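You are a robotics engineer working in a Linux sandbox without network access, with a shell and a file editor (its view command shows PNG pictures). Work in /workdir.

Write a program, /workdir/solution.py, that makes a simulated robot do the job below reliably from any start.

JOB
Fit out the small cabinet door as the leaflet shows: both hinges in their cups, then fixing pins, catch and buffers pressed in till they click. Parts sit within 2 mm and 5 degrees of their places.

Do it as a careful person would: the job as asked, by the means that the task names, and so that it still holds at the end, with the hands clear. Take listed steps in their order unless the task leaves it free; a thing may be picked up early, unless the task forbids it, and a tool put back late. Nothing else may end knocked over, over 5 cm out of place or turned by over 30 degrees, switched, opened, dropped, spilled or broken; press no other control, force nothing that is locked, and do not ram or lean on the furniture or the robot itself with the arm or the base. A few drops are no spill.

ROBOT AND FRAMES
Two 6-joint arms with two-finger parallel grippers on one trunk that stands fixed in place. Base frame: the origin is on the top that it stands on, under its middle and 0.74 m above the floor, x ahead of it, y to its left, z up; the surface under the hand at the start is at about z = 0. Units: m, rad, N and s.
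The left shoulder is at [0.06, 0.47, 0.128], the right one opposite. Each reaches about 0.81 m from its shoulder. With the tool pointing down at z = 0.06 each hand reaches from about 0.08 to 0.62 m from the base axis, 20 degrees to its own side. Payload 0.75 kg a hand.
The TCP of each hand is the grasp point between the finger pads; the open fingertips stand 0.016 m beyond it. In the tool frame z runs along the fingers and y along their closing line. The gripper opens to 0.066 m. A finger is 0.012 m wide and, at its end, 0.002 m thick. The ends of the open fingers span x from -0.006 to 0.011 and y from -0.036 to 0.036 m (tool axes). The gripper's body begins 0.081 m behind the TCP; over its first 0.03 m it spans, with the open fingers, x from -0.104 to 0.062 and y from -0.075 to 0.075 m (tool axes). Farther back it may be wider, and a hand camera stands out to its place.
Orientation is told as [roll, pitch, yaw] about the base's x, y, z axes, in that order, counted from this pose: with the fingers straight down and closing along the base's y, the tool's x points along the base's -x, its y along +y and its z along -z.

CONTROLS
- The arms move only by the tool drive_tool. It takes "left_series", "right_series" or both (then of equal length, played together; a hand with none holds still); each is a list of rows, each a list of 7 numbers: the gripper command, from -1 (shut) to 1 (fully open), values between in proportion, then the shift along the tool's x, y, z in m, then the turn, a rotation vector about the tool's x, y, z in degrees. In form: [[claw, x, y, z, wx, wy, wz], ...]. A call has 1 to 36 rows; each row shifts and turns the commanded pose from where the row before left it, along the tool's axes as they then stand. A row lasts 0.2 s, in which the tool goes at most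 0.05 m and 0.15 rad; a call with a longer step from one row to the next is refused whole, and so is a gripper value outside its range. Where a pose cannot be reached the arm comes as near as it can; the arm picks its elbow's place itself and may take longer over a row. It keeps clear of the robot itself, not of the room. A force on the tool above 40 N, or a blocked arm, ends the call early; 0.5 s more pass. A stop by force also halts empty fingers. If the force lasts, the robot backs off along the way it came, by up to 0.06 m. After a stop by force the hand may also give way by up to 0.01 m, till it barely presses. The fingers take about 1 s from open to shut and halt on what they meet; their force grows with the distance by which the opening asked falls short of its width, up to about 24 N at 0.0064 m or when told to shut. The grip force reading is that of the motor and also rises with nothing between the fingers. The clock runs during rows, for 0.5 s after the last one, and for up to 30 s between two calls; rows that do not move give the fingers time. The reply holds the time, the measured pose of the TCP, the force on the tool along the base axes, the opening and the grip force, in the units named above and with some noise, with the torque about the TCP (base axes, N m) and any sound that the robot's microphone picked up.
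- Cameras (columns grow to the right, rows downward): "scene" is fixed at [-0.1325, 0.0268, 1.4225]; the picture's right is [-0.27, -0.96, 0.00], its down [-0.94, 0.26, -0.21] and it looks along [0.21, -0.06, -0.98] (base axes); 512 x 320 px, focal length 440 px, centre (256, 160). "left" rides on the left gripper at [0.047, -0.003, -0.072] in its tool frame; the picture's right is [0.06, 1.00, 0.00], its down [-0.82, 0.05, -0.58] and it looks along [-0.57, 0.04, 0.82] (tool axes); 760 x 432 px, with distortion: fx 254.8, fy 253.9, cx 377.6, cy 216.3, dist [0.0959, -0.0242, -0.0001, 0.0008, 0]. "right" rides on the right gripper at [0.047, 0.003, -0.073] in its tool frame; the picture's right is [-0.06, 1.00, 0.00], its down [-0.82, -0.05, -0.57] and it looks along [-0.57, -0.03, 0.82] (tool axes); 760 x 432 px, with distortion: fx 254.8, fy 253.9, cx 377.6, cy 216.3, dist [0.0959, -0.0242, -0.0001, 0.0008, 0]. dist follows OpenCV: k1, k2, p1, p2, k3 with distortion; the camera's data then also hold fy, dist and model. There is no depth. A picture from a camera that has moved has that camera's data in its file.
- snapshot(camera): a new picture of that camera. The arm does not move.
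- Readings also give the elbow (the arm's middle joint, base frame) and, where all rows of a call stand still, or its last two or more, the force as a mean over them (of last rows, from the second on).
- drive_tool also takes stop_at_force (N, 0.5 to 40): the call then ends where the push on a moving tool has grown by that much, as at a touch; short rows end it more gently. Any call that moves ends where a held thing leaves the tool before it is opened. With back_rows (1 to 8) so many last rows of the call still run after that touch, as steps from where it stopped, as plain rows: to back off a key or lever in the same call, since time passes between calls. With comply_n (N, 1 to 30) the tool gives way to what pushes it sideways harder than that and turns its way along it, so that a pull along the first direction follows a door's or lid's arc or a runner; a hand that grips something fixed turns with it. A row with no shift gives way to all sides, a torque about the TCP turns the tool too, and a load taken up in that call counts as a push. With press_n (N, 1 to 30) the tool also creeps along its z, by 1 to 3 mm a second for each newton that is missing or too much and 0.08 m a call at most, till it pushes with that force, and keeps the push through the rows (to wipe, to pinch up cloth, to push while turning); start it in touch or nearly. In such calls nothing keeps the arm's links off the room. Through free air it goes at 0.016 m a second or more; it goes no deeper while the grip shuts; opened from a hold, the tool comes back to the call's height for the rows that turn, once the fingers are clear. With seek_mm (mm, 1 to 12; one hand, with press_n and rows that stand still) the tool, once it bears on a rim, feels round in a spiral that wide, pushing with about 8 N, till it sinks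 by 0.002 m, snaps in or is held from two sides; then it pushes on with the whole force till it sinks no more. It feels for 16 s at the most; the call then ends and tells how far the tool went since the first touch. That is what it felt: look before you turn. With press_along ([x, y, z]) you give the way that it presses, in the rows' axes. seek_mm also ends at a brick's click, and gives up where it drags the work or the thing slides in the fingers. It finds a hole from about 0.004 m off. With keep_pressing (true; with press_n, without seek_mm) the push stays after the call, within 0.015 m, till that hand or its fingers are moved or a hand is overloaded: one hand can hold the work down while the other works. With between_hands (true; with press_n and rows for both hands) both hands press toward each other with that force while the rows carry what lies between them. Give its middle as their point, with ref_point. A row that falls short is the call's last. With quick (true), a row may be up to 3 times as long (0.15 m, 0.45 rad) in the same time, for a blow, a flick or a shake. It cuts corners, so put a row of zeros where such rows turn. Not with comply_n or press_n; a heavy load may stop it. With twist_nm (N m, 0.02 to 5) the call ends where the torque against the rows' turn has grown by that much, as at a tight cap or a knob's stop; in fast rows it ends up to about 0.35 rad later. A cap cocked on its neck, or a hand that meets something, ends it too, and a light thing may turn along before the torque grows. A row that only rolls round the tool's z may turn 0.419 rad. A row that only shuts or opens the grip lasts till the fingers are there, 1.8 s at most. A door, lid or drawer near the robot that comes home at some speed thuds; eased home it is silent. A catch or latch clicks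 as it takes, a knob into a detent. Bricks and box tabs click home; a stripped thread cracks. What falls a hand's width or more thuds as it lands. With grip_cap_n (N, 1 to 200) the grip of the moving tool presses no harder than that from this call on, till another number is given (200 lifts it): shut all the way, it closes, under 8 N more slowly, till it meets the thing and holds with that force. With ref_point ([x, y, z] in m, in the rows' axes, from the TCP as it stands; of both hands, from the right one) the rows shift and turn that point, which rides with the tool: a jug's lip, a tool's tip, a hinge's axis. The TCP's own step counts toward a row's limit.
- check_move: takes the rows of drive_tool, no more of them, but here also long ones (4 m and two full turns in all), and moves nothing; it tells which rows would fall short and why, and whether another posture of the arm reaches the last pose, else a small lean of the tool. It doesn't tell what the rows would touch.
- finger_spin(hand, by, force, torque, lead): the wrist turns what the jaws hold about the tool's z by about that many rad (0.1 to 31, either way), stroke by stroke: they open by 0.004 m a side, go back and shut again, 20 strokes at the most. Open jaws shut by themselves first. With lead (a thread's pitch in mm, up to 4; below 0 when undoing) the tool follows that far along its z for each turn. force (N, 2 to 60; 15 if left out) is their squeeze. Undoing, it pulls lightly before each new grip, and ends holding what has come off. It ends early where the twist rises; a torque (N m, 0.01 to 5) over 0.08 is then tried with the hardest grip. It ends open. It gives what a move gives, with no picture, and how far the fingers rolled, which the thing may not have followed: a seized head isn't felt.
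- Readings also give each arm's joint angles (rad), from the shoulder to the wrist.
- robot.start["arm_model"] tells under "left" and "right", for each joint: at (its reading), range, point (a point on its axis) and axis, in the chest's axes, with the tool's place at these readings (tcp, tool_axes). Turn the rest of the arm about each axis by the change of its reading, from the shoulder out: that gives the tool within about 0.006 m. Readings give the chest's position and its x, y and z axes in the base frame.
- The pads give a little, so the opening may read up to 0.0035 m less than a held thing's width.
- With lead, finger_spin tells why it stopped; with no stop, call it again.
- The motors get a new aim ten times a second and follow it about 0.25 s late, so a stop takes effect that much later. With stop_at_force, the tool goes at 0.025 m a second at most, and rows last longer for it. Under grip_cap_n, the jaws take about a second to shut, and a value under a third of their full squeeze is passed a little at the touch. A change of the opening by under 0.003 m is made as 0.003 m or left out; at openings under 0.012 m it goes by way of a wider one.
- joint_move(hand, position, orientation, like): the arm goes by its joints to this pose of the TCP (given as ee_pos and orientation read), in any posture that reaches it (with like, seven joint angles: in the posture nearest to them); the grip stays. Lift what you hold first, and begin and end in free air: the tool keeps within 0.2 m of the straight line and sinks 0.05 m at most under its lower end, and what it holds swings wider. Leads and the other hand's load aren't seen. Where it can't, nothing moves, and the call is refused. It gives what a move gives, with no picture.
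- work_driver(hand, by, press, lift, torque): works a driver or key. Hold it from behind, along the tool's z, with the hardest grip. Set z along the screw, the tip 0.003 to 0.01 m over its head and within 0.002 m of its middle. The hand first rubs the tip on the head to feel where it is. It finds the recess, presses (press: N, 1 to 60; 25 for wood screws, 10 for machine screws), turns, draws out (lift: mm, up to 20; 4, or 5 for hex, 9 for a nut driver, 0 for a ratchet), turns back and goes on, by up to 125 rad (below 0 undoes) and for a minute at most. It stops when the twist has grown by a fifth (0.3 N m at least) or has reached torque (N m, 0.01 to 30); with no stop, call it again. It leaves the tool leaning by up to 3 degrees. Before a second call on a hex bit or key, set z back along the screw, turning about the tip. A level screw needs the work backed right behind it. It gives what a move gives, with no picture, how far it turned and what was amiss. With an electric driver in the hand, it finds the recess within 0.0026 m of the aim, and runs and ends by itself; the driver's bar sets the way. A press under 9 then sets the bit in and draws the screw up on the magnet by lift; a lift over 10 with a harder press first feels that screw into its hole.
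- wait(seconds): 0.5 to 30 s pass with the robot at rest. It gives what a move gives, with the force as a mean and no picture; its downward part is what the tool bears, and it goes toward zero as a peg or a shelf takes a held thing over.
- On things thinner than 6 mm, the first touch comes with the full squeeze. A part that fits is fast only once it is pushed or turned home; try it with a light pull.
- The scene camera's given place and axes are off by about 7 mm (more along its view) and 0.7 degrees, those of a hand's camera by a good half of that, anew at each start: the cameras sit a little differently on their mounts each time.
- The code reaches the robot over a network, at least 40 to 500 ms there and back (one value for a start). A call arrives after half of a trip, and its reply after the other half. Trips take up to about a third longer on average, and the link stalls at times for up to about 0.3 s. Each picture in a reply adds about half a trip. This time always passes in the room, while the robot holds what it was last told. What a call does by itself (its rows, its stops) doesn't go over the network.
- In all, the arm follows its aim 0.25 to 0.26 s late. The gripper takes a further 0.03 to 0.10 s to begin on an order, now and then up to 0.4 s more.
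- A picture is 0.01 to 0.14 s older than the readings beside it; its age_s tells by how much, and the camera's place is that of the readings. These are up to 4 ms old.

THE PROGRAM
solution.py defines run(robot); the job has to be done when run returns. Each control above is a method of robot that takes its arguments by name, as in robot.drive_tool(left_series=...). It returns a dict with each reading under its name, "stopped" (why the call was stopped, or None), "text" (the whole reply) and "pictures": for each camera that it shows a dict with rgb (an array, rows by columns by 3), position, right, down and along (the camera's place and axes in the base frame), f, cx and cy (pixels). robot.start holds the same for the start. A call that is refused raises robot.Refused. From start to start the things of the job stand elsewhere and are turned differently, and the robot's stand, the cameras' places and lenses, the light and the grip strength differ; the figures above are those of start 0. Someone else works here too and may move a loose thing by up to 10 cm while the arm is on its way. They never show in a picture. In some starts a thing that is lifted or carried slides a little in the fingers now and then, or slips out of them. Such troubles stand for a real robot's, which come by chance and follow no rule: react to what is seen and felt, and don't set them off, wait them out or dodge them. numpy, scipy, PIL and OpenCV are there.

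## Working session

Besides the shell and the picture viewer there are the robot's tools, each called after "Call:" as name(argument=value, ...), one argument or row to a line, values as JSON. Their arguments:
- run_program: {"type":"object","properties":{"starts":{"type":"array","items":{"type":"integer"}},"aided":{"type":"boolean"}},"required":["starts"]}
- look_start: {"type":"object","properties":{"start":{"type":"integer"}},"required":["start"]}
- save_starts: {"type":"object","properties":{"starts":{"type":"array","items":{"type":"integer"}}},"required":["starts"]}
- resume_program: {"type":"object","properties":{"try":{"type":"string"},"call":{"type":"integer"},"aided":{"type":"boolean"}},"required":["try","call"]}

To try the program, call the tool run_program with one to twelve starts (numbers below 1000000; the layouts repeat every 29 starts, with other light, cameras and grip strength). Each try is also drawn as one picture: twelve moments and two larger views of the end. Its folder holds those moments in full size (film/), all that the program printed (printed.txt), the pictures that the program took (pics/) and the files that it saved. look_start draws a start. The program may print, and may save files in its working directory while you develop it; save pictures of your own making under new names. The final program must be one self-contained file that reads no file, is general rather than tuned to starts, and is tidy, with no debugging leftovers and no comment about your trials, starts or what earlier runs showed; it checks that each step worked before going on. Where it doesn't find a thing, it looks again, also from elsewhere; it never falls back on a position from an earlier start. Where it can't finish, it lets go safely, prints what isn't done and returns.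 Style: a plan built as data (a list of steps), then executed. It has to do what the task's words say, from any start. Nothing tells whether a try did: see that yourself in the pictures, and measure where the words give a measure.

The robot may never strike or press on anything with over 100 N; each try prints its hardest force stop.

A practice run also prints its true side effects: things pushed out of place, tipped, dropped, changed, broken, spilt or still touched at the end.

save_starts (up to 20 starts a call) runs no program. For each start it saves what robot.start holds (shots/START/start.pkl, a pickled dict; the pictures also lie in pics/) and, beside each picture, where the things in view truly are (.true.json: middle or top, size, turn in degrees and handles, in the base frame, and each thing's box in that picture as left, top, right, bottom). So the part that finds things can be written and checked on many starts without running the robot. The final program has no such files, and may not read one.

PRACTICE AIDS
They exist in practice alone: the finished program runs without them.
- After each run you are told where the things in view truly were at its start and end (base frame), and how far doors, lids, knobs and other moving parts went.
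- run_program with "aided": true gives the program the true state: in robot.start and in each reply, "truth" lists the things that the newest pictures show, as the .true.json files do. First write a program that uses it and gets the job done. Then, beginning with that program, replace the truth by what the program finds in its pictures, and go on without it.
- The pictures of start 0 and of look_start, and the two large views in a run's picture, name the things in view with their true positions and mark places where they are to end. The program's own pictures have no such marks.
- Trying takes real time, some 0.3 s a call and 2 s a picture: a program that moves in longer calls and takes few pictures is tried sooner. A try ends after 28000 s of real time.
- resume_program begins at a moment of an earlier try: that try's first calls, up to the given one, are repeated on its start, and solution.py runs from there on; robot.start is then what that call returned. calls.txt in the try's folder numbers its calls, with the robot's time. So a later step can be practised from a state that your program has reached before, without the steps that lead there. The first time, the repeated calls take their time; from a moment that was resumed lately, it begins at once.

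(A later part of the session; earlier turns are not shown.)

```bash
cd /workdir && wc -l src/*.py && cat src/90_work.py
```

```text
  118 src/10_geometry.py
  317 src/20_arm.py
  140 src/30_view.py
  103 src/40_door.py
  316 src/50_parts.py
  169 src/60_bench.py
  188 src/70_plan.py
  237 src/80_eyes.py
  350 src/90_work.py
 1938 total


# ---------------------------------------------------------------- the work

FINGERTIP = np.array([3, 0, 16]) * MM
FLANGE_MIDDLE = np.array([-11, 0, 2.5]) * MM
HARDEST_PUSH = 35
ATTEMPTS = 9


@dataclass(eq=False)
class Step:
    name: str
    kind: Kind
    seat: np.ndarray        # in the door's axes
    force: float            # how hard it is pushed at first, N
    through: "Step" = None  # the hinge that a pin goes through
    part: Part = None       # what has been set into its hole
    heard: int = 0          # the clicks that had been heard before that
    presses: int = 0
    attempts: int = 0
    done: bool = False


def make_plan():
    """The leaflet's steps, in its order."""
    hinges = [Step(f"hinge {n + 1}", HINGE, frame(cup), 7) for n, cup in enumerate(CUPS)]
    pins = [Step(f"fixing pin {n + 1}", PIN, frame(hole + UP * 0.0025), 26, hinges[n // 2])
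            for n, hole in enumerate(PIN_HOLES)]
    catch = Step("catch", CATCH, frame(np.mean(CATCH_HOLES, axis=0)), 32)
    buffers = [Step(f"buffer {n + 1}", BUFFER, frame(hole), 28) for n, hole in enumerate(BUFFER_HOLES)]
    return [*hinges, *pins, catch, *buffers]


class Hands(Eyes):
    """Takes parts up and puts them down."""

    def __init__(self, robot):
        super().__init__(robot)
        self.snags = []         # places at which a part could not be taken

    def snags_at(self, part):
        return sum(np.linalg.norm(place - part.place) < 0.015 for place in self.snags)

    def lower(self, arm, goal, pace=0.004, firm=5.0, within=0.001):
        """Go down to a pose with care, unless something bears the hand; gives how far over it that has ended."""
        for _ in range(4):
            arm.slide(goal, pace, stop_at_force=22)
            self.check_grip(arm)
            if arm.pose[2, 3] - goal[2, 3] < within or arm.force[2] > firm:
                break
        return arm.pose[2, 3] - goal[2, 3]

    def rise(self, arm, height=0.03):
        goal = shifted(arm.pose, UP * height)
        arm.slide(goal, 0.008)
        if goal[2, 3] - arm.pose[2, 3] > 0.006:
            arm.slide(goal)
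        self.check_grip(arm)

    def check_grip(self, arm):
        """Where the held part has gone from the fingers, it is to be looked for under them."""
        if arm.held and arm.width < 0.002:
            kind, place, arm.held = arm.held.kind, arm.pose[:3, 3] * [1, 1, 0], None
            self.bench.loose.append(Part(kind, kind.lying(place + UP * self.bench.level(place), 0), 1.0))
            raise Trouble(f"the {kind.name} slipped out of the fingers")

    def pick(self, part, holds):
        """Take a part in the first of the holds that an arm gets to; gives that arm."""
        skipped = 3 * self.snags_at(part) % max(len(holds), 1)
        self.snags.append(part.place)
        for hold in (holds[skipped:] + holds[:skipped])[:50]:
            if self.travel(hold.arm, shifted(hold.tool(part), UP * HOVER), hold.opening, hold.tool(part)):
                break
        else:
            raise Trouble(f"no hand gets at the {part.kind.name}")
        arm = hold.arm
        doubt = leeway(1, 0.7, 1, 3) if self.bench.level(part.place) else leeway(2.5, 1, 2, 5)
        seen = fit_part([self.look(arm)], part.kind, part.pose, doubt, 8)
        if seen.match < 0.3:
            raise Trouble(f"the {part.kind.name} has moved")
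        part.pose = seen.pose
        tool = hold.tool(part)
        for pause, stop, within in ((HOVER - 0.006, 0.004, 1.0 * MM), (0.003, 0.0, 0.8 * MM)):
            arm.settle(shifted(tool, UP * pause), within=within, tries=3)
            if self.lower(arm, shifted(tool, UP * stop), within=0.0015) > 0.0025:
                raise Trouble(f"something keeps the fingers from the {part.kind.name}")
        if arm.force[2] > 5:
            arm.slide(shifted(arm.pose, UP * 0.0008))
        if not arm.open_to(0):
            arm.open_to(0)
        if not -0.004 < arm.width - hold.grip.width * MM < 0.002:
            raise Trouble(f"the fingers did not close on the {part.kind.name} as they should")
        arm.held = hold.held(part)
        arm.held.pose = arm.grasp = shifted(arm.held.pose, (inverse(arm.pose) @ tool)[:3, 3] * [1, 0, 1])
        self.bench.forget(part)
        self.snags = [place for place in self.snags if np.linalg.norm(place - part.place) > 0.03]
        self.rise(arm)
        return arm

    def drag(self, part):
        """Draw a part that cannot be gripped into the open, with the fingertips on its back."""
        self.snags.append(part.place)
        for _, arm, tool in self.planner.draggings(part)[:20]:
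            if self.travel(arm, shifted(tool, UP * HOVER), 0.65 * min(part.kind.grips[0].width, 15) * MM, tool):
                break
        else:
            raise Trouble(f"no hand gets at the {part.kind.name}")
        shift = self.planner.way_out(part)
        arm.settle(shifted(tool, UP * 0.004), FINGERTIP, tries=4)
        for depth in np.arange(0.002, 0.009, 0.0012):
            self.lower(arm, shifted(tool, -UP * depth), 0.002)
            if arm.force[2] > 5:
                break
        arm.slide(shifted(arm.pose, shift), 0.003, stop_at_force=22)
        arm.ease_off()
        self.rise(arm)
        part.pose = shifted(part.pose, shift)
        return part

    def look_in_hand(self, arm):
        """See where the hand is over the door, and how the part sits in its fingers, in which it may have slid."""
        self.check_grip(arm)
        view, kind = self.look(arm), arm.held.kind
        tool = view.pose @ inverse(view.mount)
        doubt = np.kron(np.eye(2), tool[:3, :3]) @ np.diag([2 * MM, 0.8 * MM, 2 * MM, 1 * DEG, 3 * DEG, 1 * DEG])
        seen = fit_part([view], kind, tool @ arm.grasp, doubt, 8)
        if seen.match > 0.25:
            arm.held.pose = inverse(tool) @ seen.pose

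    def let_go(self, arm):
        """Open a little; gives the part as it was left."""
        arm.ease_off()
        part = Part(arm.held.kind, arm.pose @ arm.held.pose, 1.0)
        arm.held = None
        arm.open_to(arm.width + 0.001 + 2 * RELEASE_GAP)
        return part

    def touch_down(self, arm, tool):
        """Lower the held part from a pose onto what is under it; gives how far over the level face it rests."""
        part = Part(arm.held.kind, tool @ arm.held.pose)
        tool = shifted(tool, UP * (self.bench.level(part.place) - part.bottom))
        if self.lower(arm, tool) < 0.001 or arm.force[2] < 5:
            self.lower(arm, shifted(tool, -UP * 0.004), 0.002, firm=4)
        return arm.pose[2, 3] - tool[2, 3]

    def lay_down(self, arm, spots):
        """Lay the held part on the door, in the best of the spots that the arm gets to and finds free."""
        for last in (False, False, True):
            for _, spot in self.planner.placings(arm, arm.held, arm.width, spots)[:12]:
                tool = spot @ inverse(arm.held.pose)
                if self.travel(arm, shifted(tool, UP * HOVER), then=tool):
                    break
            else:
                raise Trouble(f"the {arm.held.kind.name} cannot be laid on the door")
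            self.look_in_hand(arm)
            if self.touch_down(arm, tool) < 0.006 or last:
                break
            self.rise(arm)
            spots = [(score, other) for score, other in spots if np.linalg.norm((other - spot)[:2, 3]) > 0.035]
        return self.leave(arm)

    def leave(self, arm):
        part = self.let_go(arm)
        self.bench.loose.append(part)
        self.rise(arm)
        return part

    def recover(self):
        """Get each hand empty and out of the way."""
        def back_off(arm):
            if not arm.held and arm.opening == 0 and arm.width > 0.002:
                arm.open_to(arm.width + 2 * RELEASE_GAP)
            if arm.pose[2, 3] < 0.07:
                self.rise(arm)

        def lay_aside(arm):
            if arm.held:
                self.lay_down(arm, self.planner.spots(arm.held, []))

        def set_down(arm):
            if arm.held:
                self.touch_down(arm, arm.pose)
                self.leave(arm)

        for remedy, arm in itertools.product((self.check_grip, back_off, lay_aside, set_down, self.park), self.arms):
            try:
                remedy(arm)
            except SETBACKS as trouble:
                print(trouble)


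class Fitter(Hands):
    """Carries out the steps."""

    @property
    def clicks(self):
        return sum(arm.clicks for arm in self.arms)

    def find(self, kind):
        """The clearest loose part of this kind; one that is on the door already counts for more."""
        if not any(part.kind is kind and self.snags_at(part) < 3 for part in self.bench.loose):
            self.survey()
        parts = [part for part in self.bench.loose if part.kind is kind]
        if not parts:
            raise Trouble(f"no loose {kind.name} is to be seen")
        return self.inspect(max(parts, key=lambda part: part.match * (1.6 if self.bench.level(part.place) else 1)
                                - 0.2 * self.snags_at(part)))

    def stage(self, part, fitting_holds):
        """Move a part onto the door, turned so that a hand can take it to fit it; from a tight place, into the open."""
        fetchings = self.planner.fetchings(part)
        if not fetchings or self.snags_at(part) % 3 == 2:
            return self.drag(part)
        spots, options = self.planner.spots(part, fitting_holds), [(0, None)]
        for score, hold in fetchings[:80]:
            handy = 0.3
            if score > max(option[0] for option in options):
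                ways = self.planner.placings(hold.arm, hold.held(part), hold.grip.width * MM, spots, [part])
                handy = min(ways[0][0], 1) ** 0.5 if ways else 0
            options.append((score * handy, hold))
        return self.lay_down(self.pick(part, [hold for _, hold in ranked(options)]), spots)

    def insert(self, arm, seat):
        """Set the held part into its hole as far as it goes freely, and let go."""
        kind = arm.held.kind

        def tool(height):
            return shifted(goal, UP * height) @ inverse(arm.held.pose)

        for _, goal in self.planner.seatings(arm, arm.held, seat, arm.width)[:8]:
            if self.travel(arm, tool(kind.depth + 0.012), then=tool(0)):
                break
        else:
            raise Trouble(f"the {kind.name} cannot be brought to its place")
        for attempt in range(6):
            aim = 0.0013 * heading(attempt * np.pi / 2) * (attempt > 1)
            for height in (0.004, 0.003):
                self.look_in_hand(arm)
                arm.settle(shifted(tool(kind.depth + height), aim), carry(arm.held.pose, -UP * kind.depth))
            end = max(kind.proud, stop_height(tool(0), goal))
            if all(self.lower(arm, shifted(tool(height), aim), 0.002, firm=9, within=0.0015)
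                   < min(0.003, 0.45 * (kind.depth - height)) for height in (max(end, kind.depth - 0.006), end)):
                self.let_go(arm)
                self.rise(arm)
                return Part(kind, goal)
            arm.slide(tool(kind.depth + 0.006), 0.004)
        raise Trouble(f"the {kind.name} does not find its hole")

    def set_in(self, step):
        """Find a part for the step, lay it right for the hand if need be, and set it into its hole."""
        seat = self.bench.door @ step.seat
        for part in self.bench.loose:
            if part.kind is step.kind and np.linalg.norm(part.place - seat[:3, 3]) < 0.035:
                if self.seen_in_hole(Part(step.kind, seat))[0]:
                    self.bench.forget(part)
                    return Part(step.kind, seat)
        part = self.find(step.kind)
        holds = self.planner.fitting_holds(part, seat)
        for _ in range(4):
            if ways := self.planner.direct_holds(part, holds):
                return self.insert(self.pick(part, [hold for _, hold in ways]), seat)
            part = self.inspect(self.stage(part, holds))
        raise Trouble(f"the {step.kind.name} does not come to lie right")

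    def press(self, part, force):
        """Push a part home with the shut fingertips; gives how far it still stands out."""
        top = carry(part.pose, FLANGE_MIDDLE if part.kind is HINGE else UP * part.kind.top)
        for _, arm, tool in self.planner.pressings(top + UP * part.kind.proud)[:12]:
            if self.travel(arm, shifted(tool, UP * 0.025), 0.0, tool):
                break
        else:
            raise Trouble(f"no hand gets over the {part.kind.name}")
        self.look(arm)
        arm.slide(shifted(tool, UP * 0.009))
        self.look(arm)
        for _ in range(3):
            if arm.settle(shifted(tool, UP * 0.005), FINGERTIP) < 0.0013:
                break
        clicks = arm.clicks
        self.lower(arm, shifted(tool, -UP * 0.001), 0.002, within=0.003)
        fingertip = carry(inverse(tool), top + UP * part.kind.proud)
        reached = arm.push(fingertip, force if arm.clicks == clicks else 0)
        self.rise(arm)
        return reached[2] - top[2]

    def seen_in_hole(self, part):
        """Look from above, and if need be from aside too, whether a part stands in its hole; and how it is seen."""
        kind, views = part.kind, []
        doubt = leeway(1.5, 1 + kind.proud / MM / 2, 2, 3)
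        for needed in (0.65, 0.42):
            views.append(self.close_view(part.place, 0.125 + 1.2 * kind.radius, *views))
            seen = fit_part(views, kind, shifted(part.pose, UP * kind.proud / 2), doubt, 6)
            off = twist_between(part.pose, seen.pose)
            if seen.match > needed and np.linalg.norm(off[:2]) < 0.003 and (kind is not HINGE or abs(off[5]) < 4 * DEG):
                return True, seen
        return False, seen

    def check(self, step, felt=True):
        """Where a step's part is not both felt and seen in its hole, it counts as loose again."""
        stands, seen = self.seen_in_hole(step.part)
        if not (felt and stands):
            self.bench.forget(step.part)
            self.bench.loose.append(replace(seen, match=1.0))
            step.part, step.done = None, False
            raise Trouble(f"the {seen.kind.name} does not stand in its hole")

    def fit(self, step, plan):
        """Carry out one step, or what is left of it."""
        if step.part is None:
            if step.through and not any(other.done and other.through is step.through for other in plan):
                self.check(step.through)
            step.part, step.heard, step.presses = self.set_in(step), self.clicks, 0
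            self.bench.fitted.append(step.part)
        growth = 1 if step.kind is HINGE else 4
        left = self.press(step.part, min(step.force + growth * step.presses, HARDEST_PUSH))
        step.presses += 1
        if step.kind is HINGE or self.clicks == step.heard:
            self.check(step, felt=left > -0.005)
            if left > 0.003 or step.kind is not HINGE and (step.presses < 4 or left > 0.0015):
                raise Trouble(f"the {step.kind.name} has not gone home")
            if step.kind is not HINGE:
                print(f"{step.name}: it is as deep as it should be, but no click was heard")
        step.done = True

    def work_through(self, plan):
        """Do the first step that is still open, over and over, till all are done or one has failed too often."""
        for _ in range(ATTEMPTS * len(plan)):
            step = next((step for step in plan if not step.done), None)
            if step is None or step.attempts == ATTEMPTS:
                return
            step.attempts += 1
            try:
                self.fit(step, plan)
            except SETBACKS as trouble:
                print(f"{step.name}: {trouble}")
                self.recover()


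def run(robot):
    fitter, plan = Fitter(robot), make_plan()
    try:
        fitter.calibrate()
        fitter.survey()
        fitter.work_through(plan)
    except SETBACKS as trouble:
        print(trouble)
    fitter.recover()
    undone = [step.name for step in plan if not step.done]
    print("Not done: " + ", ".join(undone) if undone else "The door is fitted out.")
```

```bash
cd /workdir && cat src/70_plan.py
```

```text
# ---------------------------------------------------------------- choosing poses and ways

HOVER = 0.022               # how far over its work the hand stops to look
RELEASE_GAP = 0.004
# Bends of the shoulder and the elbow that lift a way over what is under it, the smallest first.
DETOURS = sorted((np.array([0, shoulder, elbow, 0, 0, 0]) for shoulder in (0, -0.07, -0.15, -0.3, -0.5, 0.15)
                  for elbow in (0, -0.08, -0.18, -0.35, -0.6, 0.2)), key=np.linalg.norm)


def ranked(options):
    """The options that have a score above zero in their first place, the best first."""
    return sorted((option for option in options if option[0] > 0), key=lambda option: -option[0])


def fingertip_height(tool, width):
    return min(carry(tool, finger_points(width, side, (16,)))[:, 2].min() for side in (1, -1))


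@dataclass(eq=False)
class Hold:
    """One way for an arm to take a part."""
    arm: Arm
    grip: Grip
    flip: int
    lean: float
    gap: float

    @property
    def opening(self):
        return self.grip.width * MM + 2 * self.gap

    def tool(self, part):
        across = self.flip * part.pose[:3, :3] @ self.grip.axis
        down = unit(across[2] * across - UP)
        axes = np.c_[np.cross(across, down), across, down] @ rot(-Y * self.lean)
        contact = np.array([3 + 4 * self.lean, 0, 10]) * MM
        tool = frame(carry(part.pose, np.array(self.grip.centre) * MM) - axes @ contact, axes)
        return shifted(tool, UP * max(0, part.bottom + 0.0012 - fingertip_height(tool, self.opening)))

    def held(self, part):
        """The part in the tool's axes."""
        return Part(part.kind, part.kind.righted(inverse(self.tool(part)) @ part.pose, -UP))


class Planner:
    """Lists what the arms can do on the bench, the easiest way first."""

    def __init__(self, bench, arms):
        self.bench, self.arms = bench, arms

    def ease(self, arm, tool, width, rise=0.0, ignore=(), room=0.006):
        """From 0 to 1, how freely the arm takes a pose, and the one that much over it."""
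        joints = [arm.joints_for(shifted(tool, UP * height)) for height in {0.0, rise}]
        slack = ramp(min(map(arm.slack, joints)), 0.01, 0.15)
        return slack and np.sqrt(slack) * ramp(min(self.bench.clearance(arm, q, width, ignore=ignore)
                                                   for q in joints), 0.0005, room)

    def routes(self, arm, goal, width, held=None):
        """Ways to some joint positions that keep clear of things, the lowest first."""
        def room(q):
            return self.bench.clearance(arm, q, width, held) if arm.slack(q) > -0.04 else -1.0

        shares = np.linspace(0, 1, 2 * len(arm.joint_line(arm.q, goal)) + 6)
        line = arm.q + shares[:, None] * (goal - arm.q)
        arch = np.sin(np.pi * shares) ** 0.8
        ends = np.interp(shares, [0, 0.15, 0.85, 1], [min(room(arm.q), 0.012), 0.012, 0.012, min(room(goal), 0.012)])
        for give, detour in itertools.product((0.002, 0.008), DETOURS):
            path = line + arch[:, None] * detour
            if all(room(path[k]) > ends[k] - give for k in np.argsort(-arch)):
                yield arm.in_rows(path)

    def viewpoints(self, place, distance, arms, wish):
        """Tool poses that show a place from some distance; wish(arm, axes, ray) rates each from 0 to 1."""
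        options = []
        for arm, azimuth, lean in itertools.product(arms, range(0, 360, 20), (12, 0, -12, -24, -36, -48, 25)):
            axes = tool_axes(bearing(place - arm.shoulder) + azimuth * DEG, lean * DEG)
            ray = axes @ rot(-Y * 12 * DEG) @ UP
            tool = frame(place - distance * ray - axes @ arm.mount()[:3, 3], axes)
            rating = wish(arm, axes, ray)
            options.append((rating and rating * self.ease(arm, tool, OPENING, room=0.015), arm, tool))
        return ranked(options)

    def fetchings(self, part):
        """Ways to take a part in order to move it."""
        options, grips = [], part.kind.grips
        if part.kind.symmetry > 2 and abs(part.pose[2, 2]) > 0.95:
            grips = [replace(grips[0], axis=heading(angle * DEG)) for angle in range(0, 180, 15)]
        for grip in sorted((grip for grip in grips if abs(part.pose[2, :3] @ grip.axis) < 0.6),
                           key=lambda grip: -grip.merit):
            if sum(score > grip.merit for score, _ in options) >= 14:
                break
            for arm, flip, lean in itertools.product(self.arms, (1, -1), (0, 12, -12, 24, -24, 36, -34, 48, -42)):
                holds = [Hold(arm, grip, flip, lean * DEG, gap * MM) for gap in (6.5, 4, 2.5)]
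                merit = grip.merit * np.cos(lean * DEG) ** 2
                options += ranked((merit * self.ease(arm, hold.tool(part), hold.opening, HOVER), hold)
                                  for hold in holds)[:1]
        return ranked(options)

    def outlook(self, arm, tool):
        """From 0.5 to 1, how well the hand's camera sees the door's rim beyond the fingertips."""
        right, down, along = carry(inverse(tool @ arm.mount()) @ self.bench.door, DOOR_RIM).T
        return ramp(np.sum((np.abs(right) < 1.4 * along) & (np.abs(down + 0.5 * along) < 0.3 * along)), -12, 12)

    def seatings(self, arm, held, seat, width, ignore=()):
        """Ways to bring a held part to its seat, each as the seat's pose turned to suit."""
        options = []
        for turn in np.arange(0, 360, max(15, 360 // held.kind.symmetry)) * DEG:
            goal = seat @ frame(axes=rot(UP * turn))
            tool = goal @ inverse(held.pose)
            tool = shifted(tool, UP * stop_height(tool, goal))
            ease = self.ease(arm, tool, width + 2 * RELEASE_GAP, 0.03, ignore)
            options.append((ease * self.outlook(arm, shifted(tool, UP * held.kind.depth)), goal))
        return ranked(options)

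    def fitting_holds(self, part, seat):
        """The holds in which an arm can bring a part of this kind to a seat."""
        options = []
        for arm, (rank, lean) in itertools.product(self.arms, enumerate(part.kind.leans)):
            hold = Hold(arm, part.kind.grips[0], 1, lean * DEG, 0.0065)
            ways = self.seatings(arm, hold.held(Part(part.kind, part.kind.lying(np.zeros(3), 0))), seat,
                                 hold.grip.width * MM, [part])
            options.append((ways[0][0] * 0.9 ** rank if ways else 0, hold))
        return ranked(options)

    def direct_holds(self, part, fitting_holds):
        """Those of the holds that take a part from the door as it lies, leaning to suit where it is tipped."""
        if not self.bench.level(part.place) or abs(part.pose[2, 1]) > 0.15:
            return []
        holds = [(score, replace(hold, lean=hold.lean + part.kind.tipped(part.pose))) for score, hold in fitting_holds]
        eases = [self.ease(hold.arm, hold.tool(part), hold.opening, HOVER) for _, hold in holds]
        return ranked((score * ease, hold) for (score, hold), ease in zip(holds, eases) if ease > 0.2)

    def spots(self, part, holds):
        """Free poses on the door for a part to lie in, rated by how well one of the holds takes it there."""
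        options = []
        for x, y in itertools.product((-0.01, -0.04, 0.015), (0, -0.055, 0.055)):
            lying = [Part(part.kind, self.bench.door @ part.kind.lying(np.array([x, y, 0]), yaw))
                     for yaw in np.arange(0, 360, 15) * DEG]
            scores = np.array([max((score * self.ease(hold.arm, hold.tool(spot), hold.opening, HOVER, [part])
                                    for score, hold in holds[:2]), default=0) for spot in lying])
            for spot, score in zip(lying, ndimage.minimum_filter1d(scores, 3, mode="wrap") + 0.3 * scores):
                room = self.bench.from_low(carry(spot.pose, spot.kind.corners), [part]).min()
                options.append(((score + 0.02) * ramp(room, 0.004, 0.02) * (1 - np.hypot(x, y)), spot.pose))
        return ranked(options)

    def placings(self, arm, held, width, spots, ignore=()):
        """Ways to lay a held part down in one of the spots."""
        options = [(0, None)]
        for score, spot in spots:
            if score > 0.7 * max(option[0] for option in options):
                tool = spot @ inverse(held.pose)
                options.append((score * self.ease(arm, tool, width + 2 * RELEASE_GAP, HOVER, ignore), spot))
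        return ranked(options)

    def pressings(self, top):
        """Tool poses with the shut fingertips on a point."""
        options, leans, sides = [], (0, 12, 24), (0, 12, -12, 24, -24)
        for arm, azimuth, lean, side in itertools.product(self.arms, range(0, 360, 30), leans, sides):
            axes = tool_axes(azimuth * DEG, lean * DEG, side * DEG)
            tool = frame(top - axes @ (np.array([3 + 4.5 * min(lean / 12, 1), 0, 16]) * MM), axes)
            upright = (-axes[2, 2]) ** 6 * (1 - 0.01 * lean)
            options.append((upright * self.ease(arm, shifted(tool, UP * 0.004), 0.0, 0.03), arm, tool))
        return ranked(options)

    def draggings(self, part):
        """Tool poses with the fingertips astride a part's back."""
        grip = part.kind.grips[0]
        back = np.r_[carry(part.pose, np.array(grip.centre) * MM)[:2], carry(part.pose, part.kind.points)[:, 2].max()]
        return ranked((score * (tool[:3, 1] @ part.pose[:3, :3] @ grip.axis) ** 6, arm, tool)
                      for score, arm, tool in self.pressings(back))

    def way_out(self, part):
        """The short shift that gives a part the most room; of equal ones, that toward the door's middle."""
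        def room(shift):
            corners = carry(part.pose, part.kind.corners) + shift
            return min(self.bench.from_low(corners, [part]).min(), 0.3 * self.bench.from_tall(corners).min(),
                       0.3 * self.bench.from_robot(corners).min(), 0.02)

        inward = unit(self.bench.door[:3, 3] - part.place)
        return max((0.022 * heading(angle * DEG) for angle in range(0, 360, 15)),
                   key=lambda shift: room(shift / 3) + room(shift) + 0.1 * shift @ inward)


def stop_height(tool, seat):
    """How far short of its seat a part has to be let go, for the fingertips to stay off the face."""
    return max(0.0, seat[2, 3] + 0.0012 - fingertip_height(tool, 0.02))
```

```bash
cd /workdir && cat src/80_eyes.py src/60_bench.py
```

```text
# ---------------------------------------------------------------- moving and looking

# Poses from which the left hand sights the door to calibrate itself; the right one mirrors them.
# Each is a place, then azimuth, lean, side lean and roll in degrees.
CALIBRATION_POSES = [((0.25, 0.17, 0.22), 50, 0, 0, 0), ((0.27, 0.08, 0.13), 62, -12, 0, 0),
                     ((0.25, 0.04, 0.12), 60, 30, 0, 0), ((0.30, 0.05, 0.13), 60, 0, 0, -70),
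                     ((0.24, 0.04, 0.13), 60, 10, -25, 40), ((0.30, 0.05, 0.13), 55, 10, 25, 0),
                     ((0.27, -0.02, 0.15), 60, 35, 0, 150), ((0.27, 0.02, 0.11), 60, 15, 0, -120)]
# Places that each hand looks at to survey its half of the table: distance from its shoulder, degrees inward.
SURVEY_PLACES = [(0.28, 5), (0.17, 15), (0.17, 80), (0.28, 45), (0.28, 85), (0.40, 82), (0.52, 76),
                 (0.40, 45), (0.50, 32), (0.52, 8), (0.40, 8)]
DOOR_WHITE = block(np.linspace(-70, 50, 7), np.linspace(-100, 100, 9), [0])


class Eyes:
    """Takes the hands around the bench and keeps track of what their cameras show."""

    def __init__(self, robot):
        self.arms = [Arm(robot, side) for side in ("left", "right")]
        self.bench = self.planner = None
        self.surveys = 0

    def park(self, arm):
        """Take an arm to its own side, high over the table; from a tight place it first edges out."""
        goal = frame([0.30, arm.outward * 0.40, 0.23], tool_axes(-arm.outward * 10 * DEG))
        if np.linalg.norm(twist_between(goal, arm.pose)) < 0.1:
            return
        if self.bench is None:
            arm.follow(arm.joint_line(arm.q, arm.joints_at(goal)))
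            return
        for _ in range(4):
            if self.move(arm, goal):
                return
            arm.slide(shifted(arm.pose, 0.025 * unit((goal - arm.pose)[:3, 3] + 0.2 * UP)))
        raise Trouble(f"the {arm.side} arm finds no way back")

    def move(self, arm, tool, opening=None, then=None):
        """Go to a pose, from which another can be reached; False where there is no such way."""
        opening = arm.opening if opening is None else opening
        goals = [arm.joints_for(pose) for pose in (tool, tool if then is None else then)]
        if min(map(arm.slack, goals)) < -0.02:
            return False
        width = arm.width if arm.held else min(opening, arm.width)
        for path in itertools.islice(self.planner.routes(arm, goals[0], width, arm.held), 0, 9, 3):
            if opening < arm.opening - 0.003:
                arm.open_to(opening)
            anywhere, at_end = arm.objections(path + goals[1:])
            if at_end:
                return False
            if not anywhere:
                break
        else:
            return False
        arm.drift, arm.opening = np.eye(4), min(opening, arm.opening)
        arrived = arm.follow(path)
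        off = np.linalg.norm((tool - arm.pose)[:3, 3])
        if not arrived and off > 0.015:
            raise Trouble(f"the {arm.side} arm was stopped on its way")
        if off > 0.005:
            arm.slide(tool)
        if opening > arm.opening:
            arm.open_to(opening)
            return then is None or not arm.objections(goals[1:])[0]
        return True

    def travel(self, arm, tool, opening=None, then=None):
        """Move one arm, with the other out of its way."""
        self.park(self.arms[arm is self.arms[0]])
        return self.move(arm, tool, opening, then)

    def calibrate(self):
        """Find the door, and from views of it how each arm and its camera differ from their readings."""
        for arm in self.arms:
            self.park(arm)
        door = None
        for arm in self.arms:
            door = self.study_door(arm, door)
            self.park(arm)
            if len(arm.sightings) < 5:
                raise Trouble(f"the {arm.side} hand's camera cannot make out the door")
        self.bench = Bench(self.anchor(door), self.arms)
        self.planner = Planner(self.bench, self.arms)

    def study_door(self, arm, door):
        """Let one hand sight the door from many poses, again where that failed; gives the door's pose."""
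        poses, whites = list(CALIBRATION_POSES), []
        for pose in 2 * poses:
            place, azimuth, lean, side, roll = pose
            axes = tool_axes(-arm.outward * azimuth * DEG, lean * DEG, arm.outward * side * DEG)
            tool = frame(np.array(place) * [1, arm.outward, 1], axes @ rot(UP * arm.outward * roll * DEG))
            if door is not None:
                tool = shifted(tool, (door[:3, 3] - X * 0.3) * [0.6, 0.5, 0])
            nearer = (arm.joints_for(shifted(tool, k * np.array([-3, 10 * arm.outward, 0]) * MM)) for k in range(12))
            goal = next((q for q in nearer if arm.slack(q) > 0.02), None)
            if pose not in poses or goal is None:
                continue
            arm.follow(arm.joint_line(arm.q, goal))
            if not arm.sightings:
                arm.white = colour_cast(arm.snapshot().rgb * arm.white, 0.2)
            view = arm.snapshot()
            if not arm.sightings:
                seen, share = rough_door(view)
                if share < 0.4:
                    continue
                door = seen if door is None else door
                view.pose = door @ inverse(seen) @ view.pose
            doubt = (8 * MM, 2.5 * DEG) if len(arm.sightings) < 3 else (4 * MM, 1.5 * DEG)
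            view.pose, information, count = sight_door(view, door, *doubt)
            if count > 50:
                poses.remove(pose)
                arm.learn(view, information)
                pixels = view.project(carry(door, DOOR_WHITE))
                whites += list(sample(view.rgb, pixels[sample(view.free, pixels, 0) == 1]) * arm.white)
        arm.white = colour_cast(np.array(whites), 1.0)
        return door

    def anchor(self, door):
        """Shift the door, and all that was measured on it, till the shoulders stand where they should."""
        told = np.array([arm.shoulder for arm in self.arms])
        found = told + [arm.calibration[:3] for arm in self.arms]
        turn = rot(UP * wrap(bearing(told[0] - told[1]) - bearing(found[0] - found[1])))
        change = frame((told.mean(axis=0) - turn @ found.mean(axis=0)) * [1, 1, 0], turn)
        for arm in self.arms:
            arm.sightings = [(q, change @ seen, root) for q, seen, root in arm.sightings]
            arm.calibrate()
        return change @ door

    def look(self, arm):
        """A picture; where it shows the door, that tells more exactly where the hand is."""
        view = arm.snapshot()
        parts = self.bench.parts()
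        if arm.held:
            parts.append(Part(arm.held.kind, arm.true_pose(view.q) @ arm.held.pose))
        hidden = [view.around(body) for part in parts for body in part.bodies]
        pose, _, count = sight_door(view, self.bench.door, 1.2 * MM, 0.25 * DEG, hidden)
        arm.drift = np.eye(4)
        if count >= 20 and from_rim(self.bench.door, arm.pose[:3, 3]) < 0.03:
            arm.drift, view.pose = pose @ inverse(view.pose), pose
        return view

    def look_at(self, place, distance, wish, arms=None):
        for _, arm, tool in self.planner.viewpoints(place, distance, arms or self.arms, wish)[:12]:
            if self.travel(arm, tool, OPENING):
                return self.look(arm)
        return None

    def parts_in(self, sights, reach):
        """The loose parts in some views, each within some reach of the place that it was taken of."""
        def search(view, near, kinds, known):
            def wanted(place):
                return (np.linalg.norm(place - near) < reach and unit(place - view.pose[:3, 3])[2] < -0.55
                        and self.bench.could_lie(place))

            view = copy.copy(view)
            bodies = self.bench.bodies() + [body for part in self.bench.fitted + known for body in part.bodies]
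            view.free = view.free * (1 - view.filled([view.around(body) for body in bodies], 2))
            return find_parts(view, self.bench.door, wanted, filter(self.bench.missing, kinds))

        hinges = distinct(best_first([part for sight in sights for part in search(*sight, [HINGE], [])]))
        hinges = hinges[:self.bench.missing(HINGE)]
        return distinct(hinges + best_first([part for sight in sights
                                             for part in search(*sight, [CATCH, BUFFER, PIN], hinges)]))

    def survey(self):
        """Look over the whole table, each time from other places, and list the loose parts anew."""
        farther, around = [(0, 0), (0.05, 18), (-0.04, -10)][self.surveys % 3]
        self.surveys += 1
        views = []
        for arm, (radius, angle) in itertools.product(self.arms, SURVEY_PLACES):
            outward = heading(-arm.outward * min(angle + around, 95) * DEG)
            place = arm.shoulder * [1, 1, 0] + (radius + farther) * outward
            view = self.look_at(place, 0.26, lambda _, axes, ray: ramp(-axes[:, 0] @ outward, 0.3, 1) * ray[2] ** 4,
                                [arm])
            if view:
                self.bench.add(view)
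                views.append((view, place))
        self.bench.map_out()
        self.bench.loose = self.parts_in(views, 0.3)

    def close_view(self, place, distance, unlike=None, arms=None):
        """A look at a place from above or, given another view, from well beside that one."""
        def wish(arm, axes, ray):
            handy = 1 - 0.2 * np.linalg.norm(arm.pose[:3, 3] - place) - 0.02 * np.linalg.norm(axes - arm.pose[:3, :3])
            if unlike is None:
                return handy * ray[2] ** 4
            apart = np.arccos(np.clip(ray @ unit(place - unlike.pose[:3, 3]), -1, 1))
            return handy * ramp(apart, 10 * DEG, 35 * DEG) * ray[2] ** 2

        for farther in (0, 0.04, 0.09):
            view = self.look_at(place, distance + farther, wish, arms)
            if view:
                return view
        raise Trouble("no camera gets near enough")

    def inspect(self, part):
        """Look closely for a loose part where it was last seen, and around there; gives it as it lies now."""
        bench, kind = self.bench, part.kind
        for distance in (0.125, 0.22, 0.125):
            view = self.close_view(part.place, distance + 1.2 * kind.radius)
            found = self.parts_in([(view, part.place)], 0.16)
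            unmoved = fit_part([view], kind, part.pose, leeway(1.5, 1, 3, 5), 6)
            if bench.level(part.place) and unmoved.match > 0.7:
                found = distinct(best_first([*found, replace(unmoved, match=0.9 * unmoved.match)]))
            seen = min((other for other in found if other.kind is kind), default=None,
                       key=lambda other: np.linalg.norm(other.place - part.place))
            bench.forget(part)
            bench.loose = distinct([other for other in found if other is seen or other.match > 0.7]
                                   + bench.loose + found)
            if seen and distance < 0.2 and np.linalg.norm(seen.place - part.place) < 0.03:
                return self.measure(seen, view)
            if seen is None and distance > 0.2:
                break
            part = seen or part
        raise Trouble(f"the {kind.name} is not where it was seen")

    def measure(self, part, view):
        """Fix a loose part's pose; where it may lean or be tipped, that takes a second view."""
        kind, views = part.kind, [view]
        level = self.bench.level(part.place)
        if not level or part.match < 0.75 or kind is HINGE:
            views.append(self.close_view(part.place, 0.125 + 1.2 * kind.radius, unlike=view))
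            under, yaw = part.place * [1, 1, 0] + UP * level, bearing(part.pose[:3, 1]) - np.pi / 2
            turns = (0, np.pi) if part.match < 0.75 and kind is not HINGE else (0,)
            guesses = [part.pose] + [kind.lying(under, yaw + turn, rest) for rest in kind.rests for turn in turns]
            fits = [fit_part(views, kind, guess, leeway(3, 4, 15, 8), 7) for guess in guesses]
            seen = max(fits, key=lambda fit: fit.match * kind.odds(kind.righted(fit.pose)))
            part.pose, part.match = kind.righted(seen.pose), seen.match
        flat = levelled(part, level)
        if flat is not None:
            seen = fit_part(views, kind, flat, leeway(2, 0.1, 0.3, 6), 3)
            part.pose, part.match = seen.pose, seen.match
        if part.match < 0.35:
            self.bench.forget(part)
            raise Trouble(f"what looked like a {kind.name} is none")
        return part


# ---------------------------------------------------------------- the bench

CELL = 0.002
GROUND = np.stack(np.meshgrid(np.arange(-0.1, 0.72, CELL), np.arange(-0.76, 0.76, CELL), [0.0],
                              indexing="ij"), -1)[:, :, 0]
RACK_TOP = 0.018
LEAFLET_HALF = np.array([0.0965, 0.21])
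LEAFLET_TOP = 0.265
# The robot's round pieces: radius and height to keep clear of, and the radius that shows at the top.
TRUNK = [(0.05, 0.008, 0.05), (0.045, 2.0, 0.045)]
ARM_FOOT = [(0.109, 0.084, 0.07), (0.064, 0.11, 0.06), (0.04, 0.17, 0.04)]
LINK_RADII = np.array([0.045, 0.04, 0.04, 0.04, 0.04, 0.045, 0.04, 0.032])
FINGER_DEPTHS = (16, 13, 9, 4, -2, -9, -17, -26, -35, -47, -55, -68, -81)
# The gripper's rail, its motor block and its camera, as balls in the tool's axes.
BODY = np.vstack([np.insert(block((-32, 0, 32), np.linspace(-75, 75, 9), (-81, -115)), 3, 0.004, axis=1),
                  np.insert(block((-104, -88, -70, -50), (-25, -8, 8, 25), (-81, -108, -135)), 3, 0.004, axis=1),
                  np.array([[56, -8, -85, 17], [56, 8, -85, 17]]) * MM])


def on_ground(image, points):
    return sample(image, (points[..., 1::-1] - GROUND[0, 0, 1::-1]) / CELL, 0)


def outside(mask):
    """For each cell of the ground, how far it lies outside a mask; below 0 within it."""
    cells = ndimage.distance_transform_edt(~mask) - ndimage.distance_transform_edt(mask)
    return np.float32(CELL * (cells - 0.5 * np.sign(cells)))


def beside_or_above(aside, above):
    return np.hypot(np.maximum(aside, 0), np.maximum(above, 0)) + np.minimum(np.maximum(aside, above), 0)


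class Bench:
    """What stands and lies on the table, as far as it has been seen."""

    def __init__(self, door, arms):
        self.door = door
        self.posts = np.array([(0, 0, *body) for body in TRUNK]
                              + [(*arm.shoulder[:2], *body) for arm in arms for body in ARM_FOOT])
        self.loose, self.fitted = [], []
        self.votes = np.zeros((3, *GROUND.shape[:2]))
        self.leaflet = door @ frame([DOOR_HALF[0] + LEAFLET_HALF[0] + 0.01, 0, -DOOR_TOP])
        self.leaflet_width = 0.38      # till it has been found
        self.from_racks = np.ones(GROUND.shape[:2], np.float32)
        self.from_walls = outside(np.abs(GROUND[..., 1]) > 0.58)

    def add(self, view):
        """Let a picture vote on which cells are bare table and which are racks."""
        yellow = np.float32((view.warmth > 0.3) & (view.redness < -0.05))
        wood = np.float32((view.warmth > 0.25) & (view.redness > -0.08))
        foot, top = view.project(GROUND + UP * 0.002), view.project(GROUND + UP * 0.012)
        steep = view.pose[2, 3] / np.linalg.norm(GROUND - view.pose[:3, 3], axis=2)
        weight = sample(view.free, foot, 0) * sample(view.free, top, 0) * steep ** 8
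        self.votes += weight * np.array([np.ones_like(weight), sample(wood, foot, 0),
                                         sample(yellow, foot, 0) * sample(yellow, top, 0)])

    def map_out(self):
        """Turn the votes into racks, walls and the leaflet's place."""
        seen = self.votes[0] > 1e-4
        wood, yellow = self.votes[1:] / (self.votes[0] + 1e-9) > 0.5
        racks = convex_patches(morphed(yellow, cv2.MORPH_OPEN, 3), 20)
        self.from_racks = outside(racks & (from_rim(self.door, GROUND) > 0))
        nearest_seen = tuple(ndimage.distance_transform_edt(~seen, return_distances=False, return_indices=True))
        covered = morphed(~(wood | yellow)[nearest_seen], cv2.MORPH_OPEN, 21) > 0
        walls = covered & (np.abs(GROUND[..., 1]) > 0.5) & (GROUND[..., 0] > 0.22)
        walls[GROUND[:, 0, 0] <= 0.22] = walls[np.abs(GROUND[:, 0, 0] - 0.25).argmin()]
        self.from_walls = outside(walls | (np.abs(GROUND[..., 1]) > 0.72))
        self.find_leaflet(np.float32(covered) - 0.5)

    def find_leaflet(self, covered):
        """Match the front half of its foot to the covered patch behind the door."""
        grid = np.stack(np.meshgrid(np.arange(-0.021, 0.1, 0.006), np.arange(-0.249, 0.25, 0.006), [0]), -1)
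        grid = grid.reshape(-1, 3)
        sign = np.where((grid[:, 0] > 0) & (np.abs(grid[:, 1]) < LEAFLET_HALF[1]), 1.0, -1.0)
        grid[:, 0] -= LEAFLET_HALF[0]
        best = np.r_[self.leaflet[:2, 3] + [0.05, 0], 0]
        changes = np.array(list(itertools.product(np.linspace(-1, 1, 11), repeat=3))) * [0.08, 0.2, 0.3]
        for reach in (1.0, 0.2, 0.05):
            tried = best + reach * changes
            scores = [on_ground(covered, carry(frame([x, y, 0], rot(UP * yaw)), grid)) @ sign for x, y, yaw in tried]
            best = tried[np.argmax(scores)]
        self.leaflet, self.leaflet_width = frame([*best[:2], 0], rot(UP * best[2])), LEAFLET_HALF[1]

    def level(self, points):
        """The height of the face under points."""
        return np.where(from_rim(self.door, points) < 0, DOOR_TOP, 0.0)

    def forget(self, part):
        self.loose, self.fitted = ([other for other in parts if other is not part]
                                   for parts in (self.loose, self.fitted))

    def missing(self, kind):
        return kind.count - sum(part.kind is kind for part in self.fitted)

    def parts(self):
        """The fitted parts, and the loose ones that are to be believed: clear enough, and not too many."""
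        believed = []
        for part in best_first(self.loose):
            spare = self.missing(part.kind) - sum(other.kind is part.kind for other in believed)
            if self.missing(part.kind) and part.match > (0.5 if spare > 0 else 0.75):
                believed.append(part)
        return self.fitted + believed

    def from_leaflet(self, points):
        """How far points are from the leaflet, which stands like a tent; all behind its ridge counts as taken."""
        x, y, z = carry(inverse(self.leaflet), points).T
        slope = unit(np.array([LEAFLET_TOP, LEAFLET_HALF[0]]))
        return beside_or_above(np.abs(y) - self.leaflet_width,
                               np.maximum((-x - LEAFLET_HALF[0]) * slope[0] + z * slope[1], z - LEAFLET_TOP))

    def from_tall(self, points):
        """How far points are from the walls and the leaflet, less a margin."""
        return np.minimum(on_ground(self.from_walls, points), self.from_leaflet(points)) - 0.004

    def from_robot(self, points):
        """How far points are from the robot's trunk and the feet of its arms."""
        aside = np.linalg.norm(points[:, None, :2] - self.posts[:, :2], axis=2) - self.posts[:, 2]
        return beside_or_above(aside, points[:, 2:] - self.posts[:, 3]).min(axis=1)

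    def from_low(self, points, ignore=()):
        """How far points are from the racks, the door's sides and the parts."""
        rim = from_rim(self.door, points)
        distance = np.minimum(beside_or_above(on_ground(self.from_racks, points), points[:, 2] - RACK_TOP),
                              np.where(rim > 0, beside_or_above(rim, points[:, 2] - DOOR_TOP), 1))
        for part in self.parts():
            near = np.linalg.norm(points - part.place, axis=1) < part.kind.radius + 0.04
            if near.any() and part not in ignore:
                apart = box_distance(carry(inverse(part.pose), points[near]), part.kind.boxes)
                distance[near] = np.minimum(distance[near], apart)
        return distance

    def bodies(self):
        """The leaflet and the robot's fixed pieces, each as points on a convex body."""
        heights = np.linspace(0, 1, 12)
        leaflet = np.array([(side * (1 - up) * LEAFLET_HALF[0], y * LEAFLET_HALF[1], up * LEAFLET_TOP)
                            for side in (1, -1) for y in np.linspace(-1, 1, 9) for up in heights])
        posts = [turned(np.linspace((radius - 4, 0), (shown, min(top, 400)), 12), x, y)
                 for x, y, radius, top, shown in self.posts / MM]
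        return [carry(self.leaflet, leaflet), *posts]

    def could_lie(self, place):
        """Whether a loose part could be at this place."""
        point = np.r_[place[:2], 0.004][None]
        return -0.03 < place[0] < 0.66 and self.from_tall(point)[0] > 0.002 and self.from_robot(point)[0] > -0.012

    def clearance(self, arm, q, width, held=None, ignore=()):
        """How much room the arm has to spare; its fingertips may come close to the face under them.

        The robot keeps off itself by its readings, so that room is needed in the read pose too.
        Room to the tall things counts half, since their places are less sure.
        """
        elbow, wrist, tool = arm.links(q)
        corner = arm.shoulder + rot(UP * q[0]) @ rot(Y * q[1]) @ UP * arm.upper * np.cos(arm.crook)
        links = np.vstack([np.linspace(elbow, wrist, 6), (wrist + tool[:3, 3] - 0.13 * tool[:3, 2]) / 2, corner])
        links = carry(arm.base_error(arm.calibration), links)
        spare = np.min(np.minimum(self.from_tall(links), links[:, 2] - 0.03) - LINK_RADII)

        fingers = np.concatenate([finger_points(width, side, FINGER_DEPTHS, 4) for side in (1, -1)])
        load = carry(held.pose, held.kind.corners) if held else np.zeros((0, 3))
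        hand = np.concatenate([fingers, load, BODY[:, :3]])
        points = carry(arm.true_pose(q), hand)
        points[:len(fingers), 2] += 0.004 * (fingers[:, 2] > 0.008)
        radii = np.r_[np.zeros(len(fingers) + len(load)), BODY[:, 3]]
        distance = np.min([points[:, 2] - self.level(points), self.from_low(points, ignore),
                           self.from_robot(points) + 0.005, self.from_robot(carry(tool, hand))], axis=0)
        return min(spare, np.min(distance - radii), 0.5 * np.min(self.from_tall(points) - radii))
```

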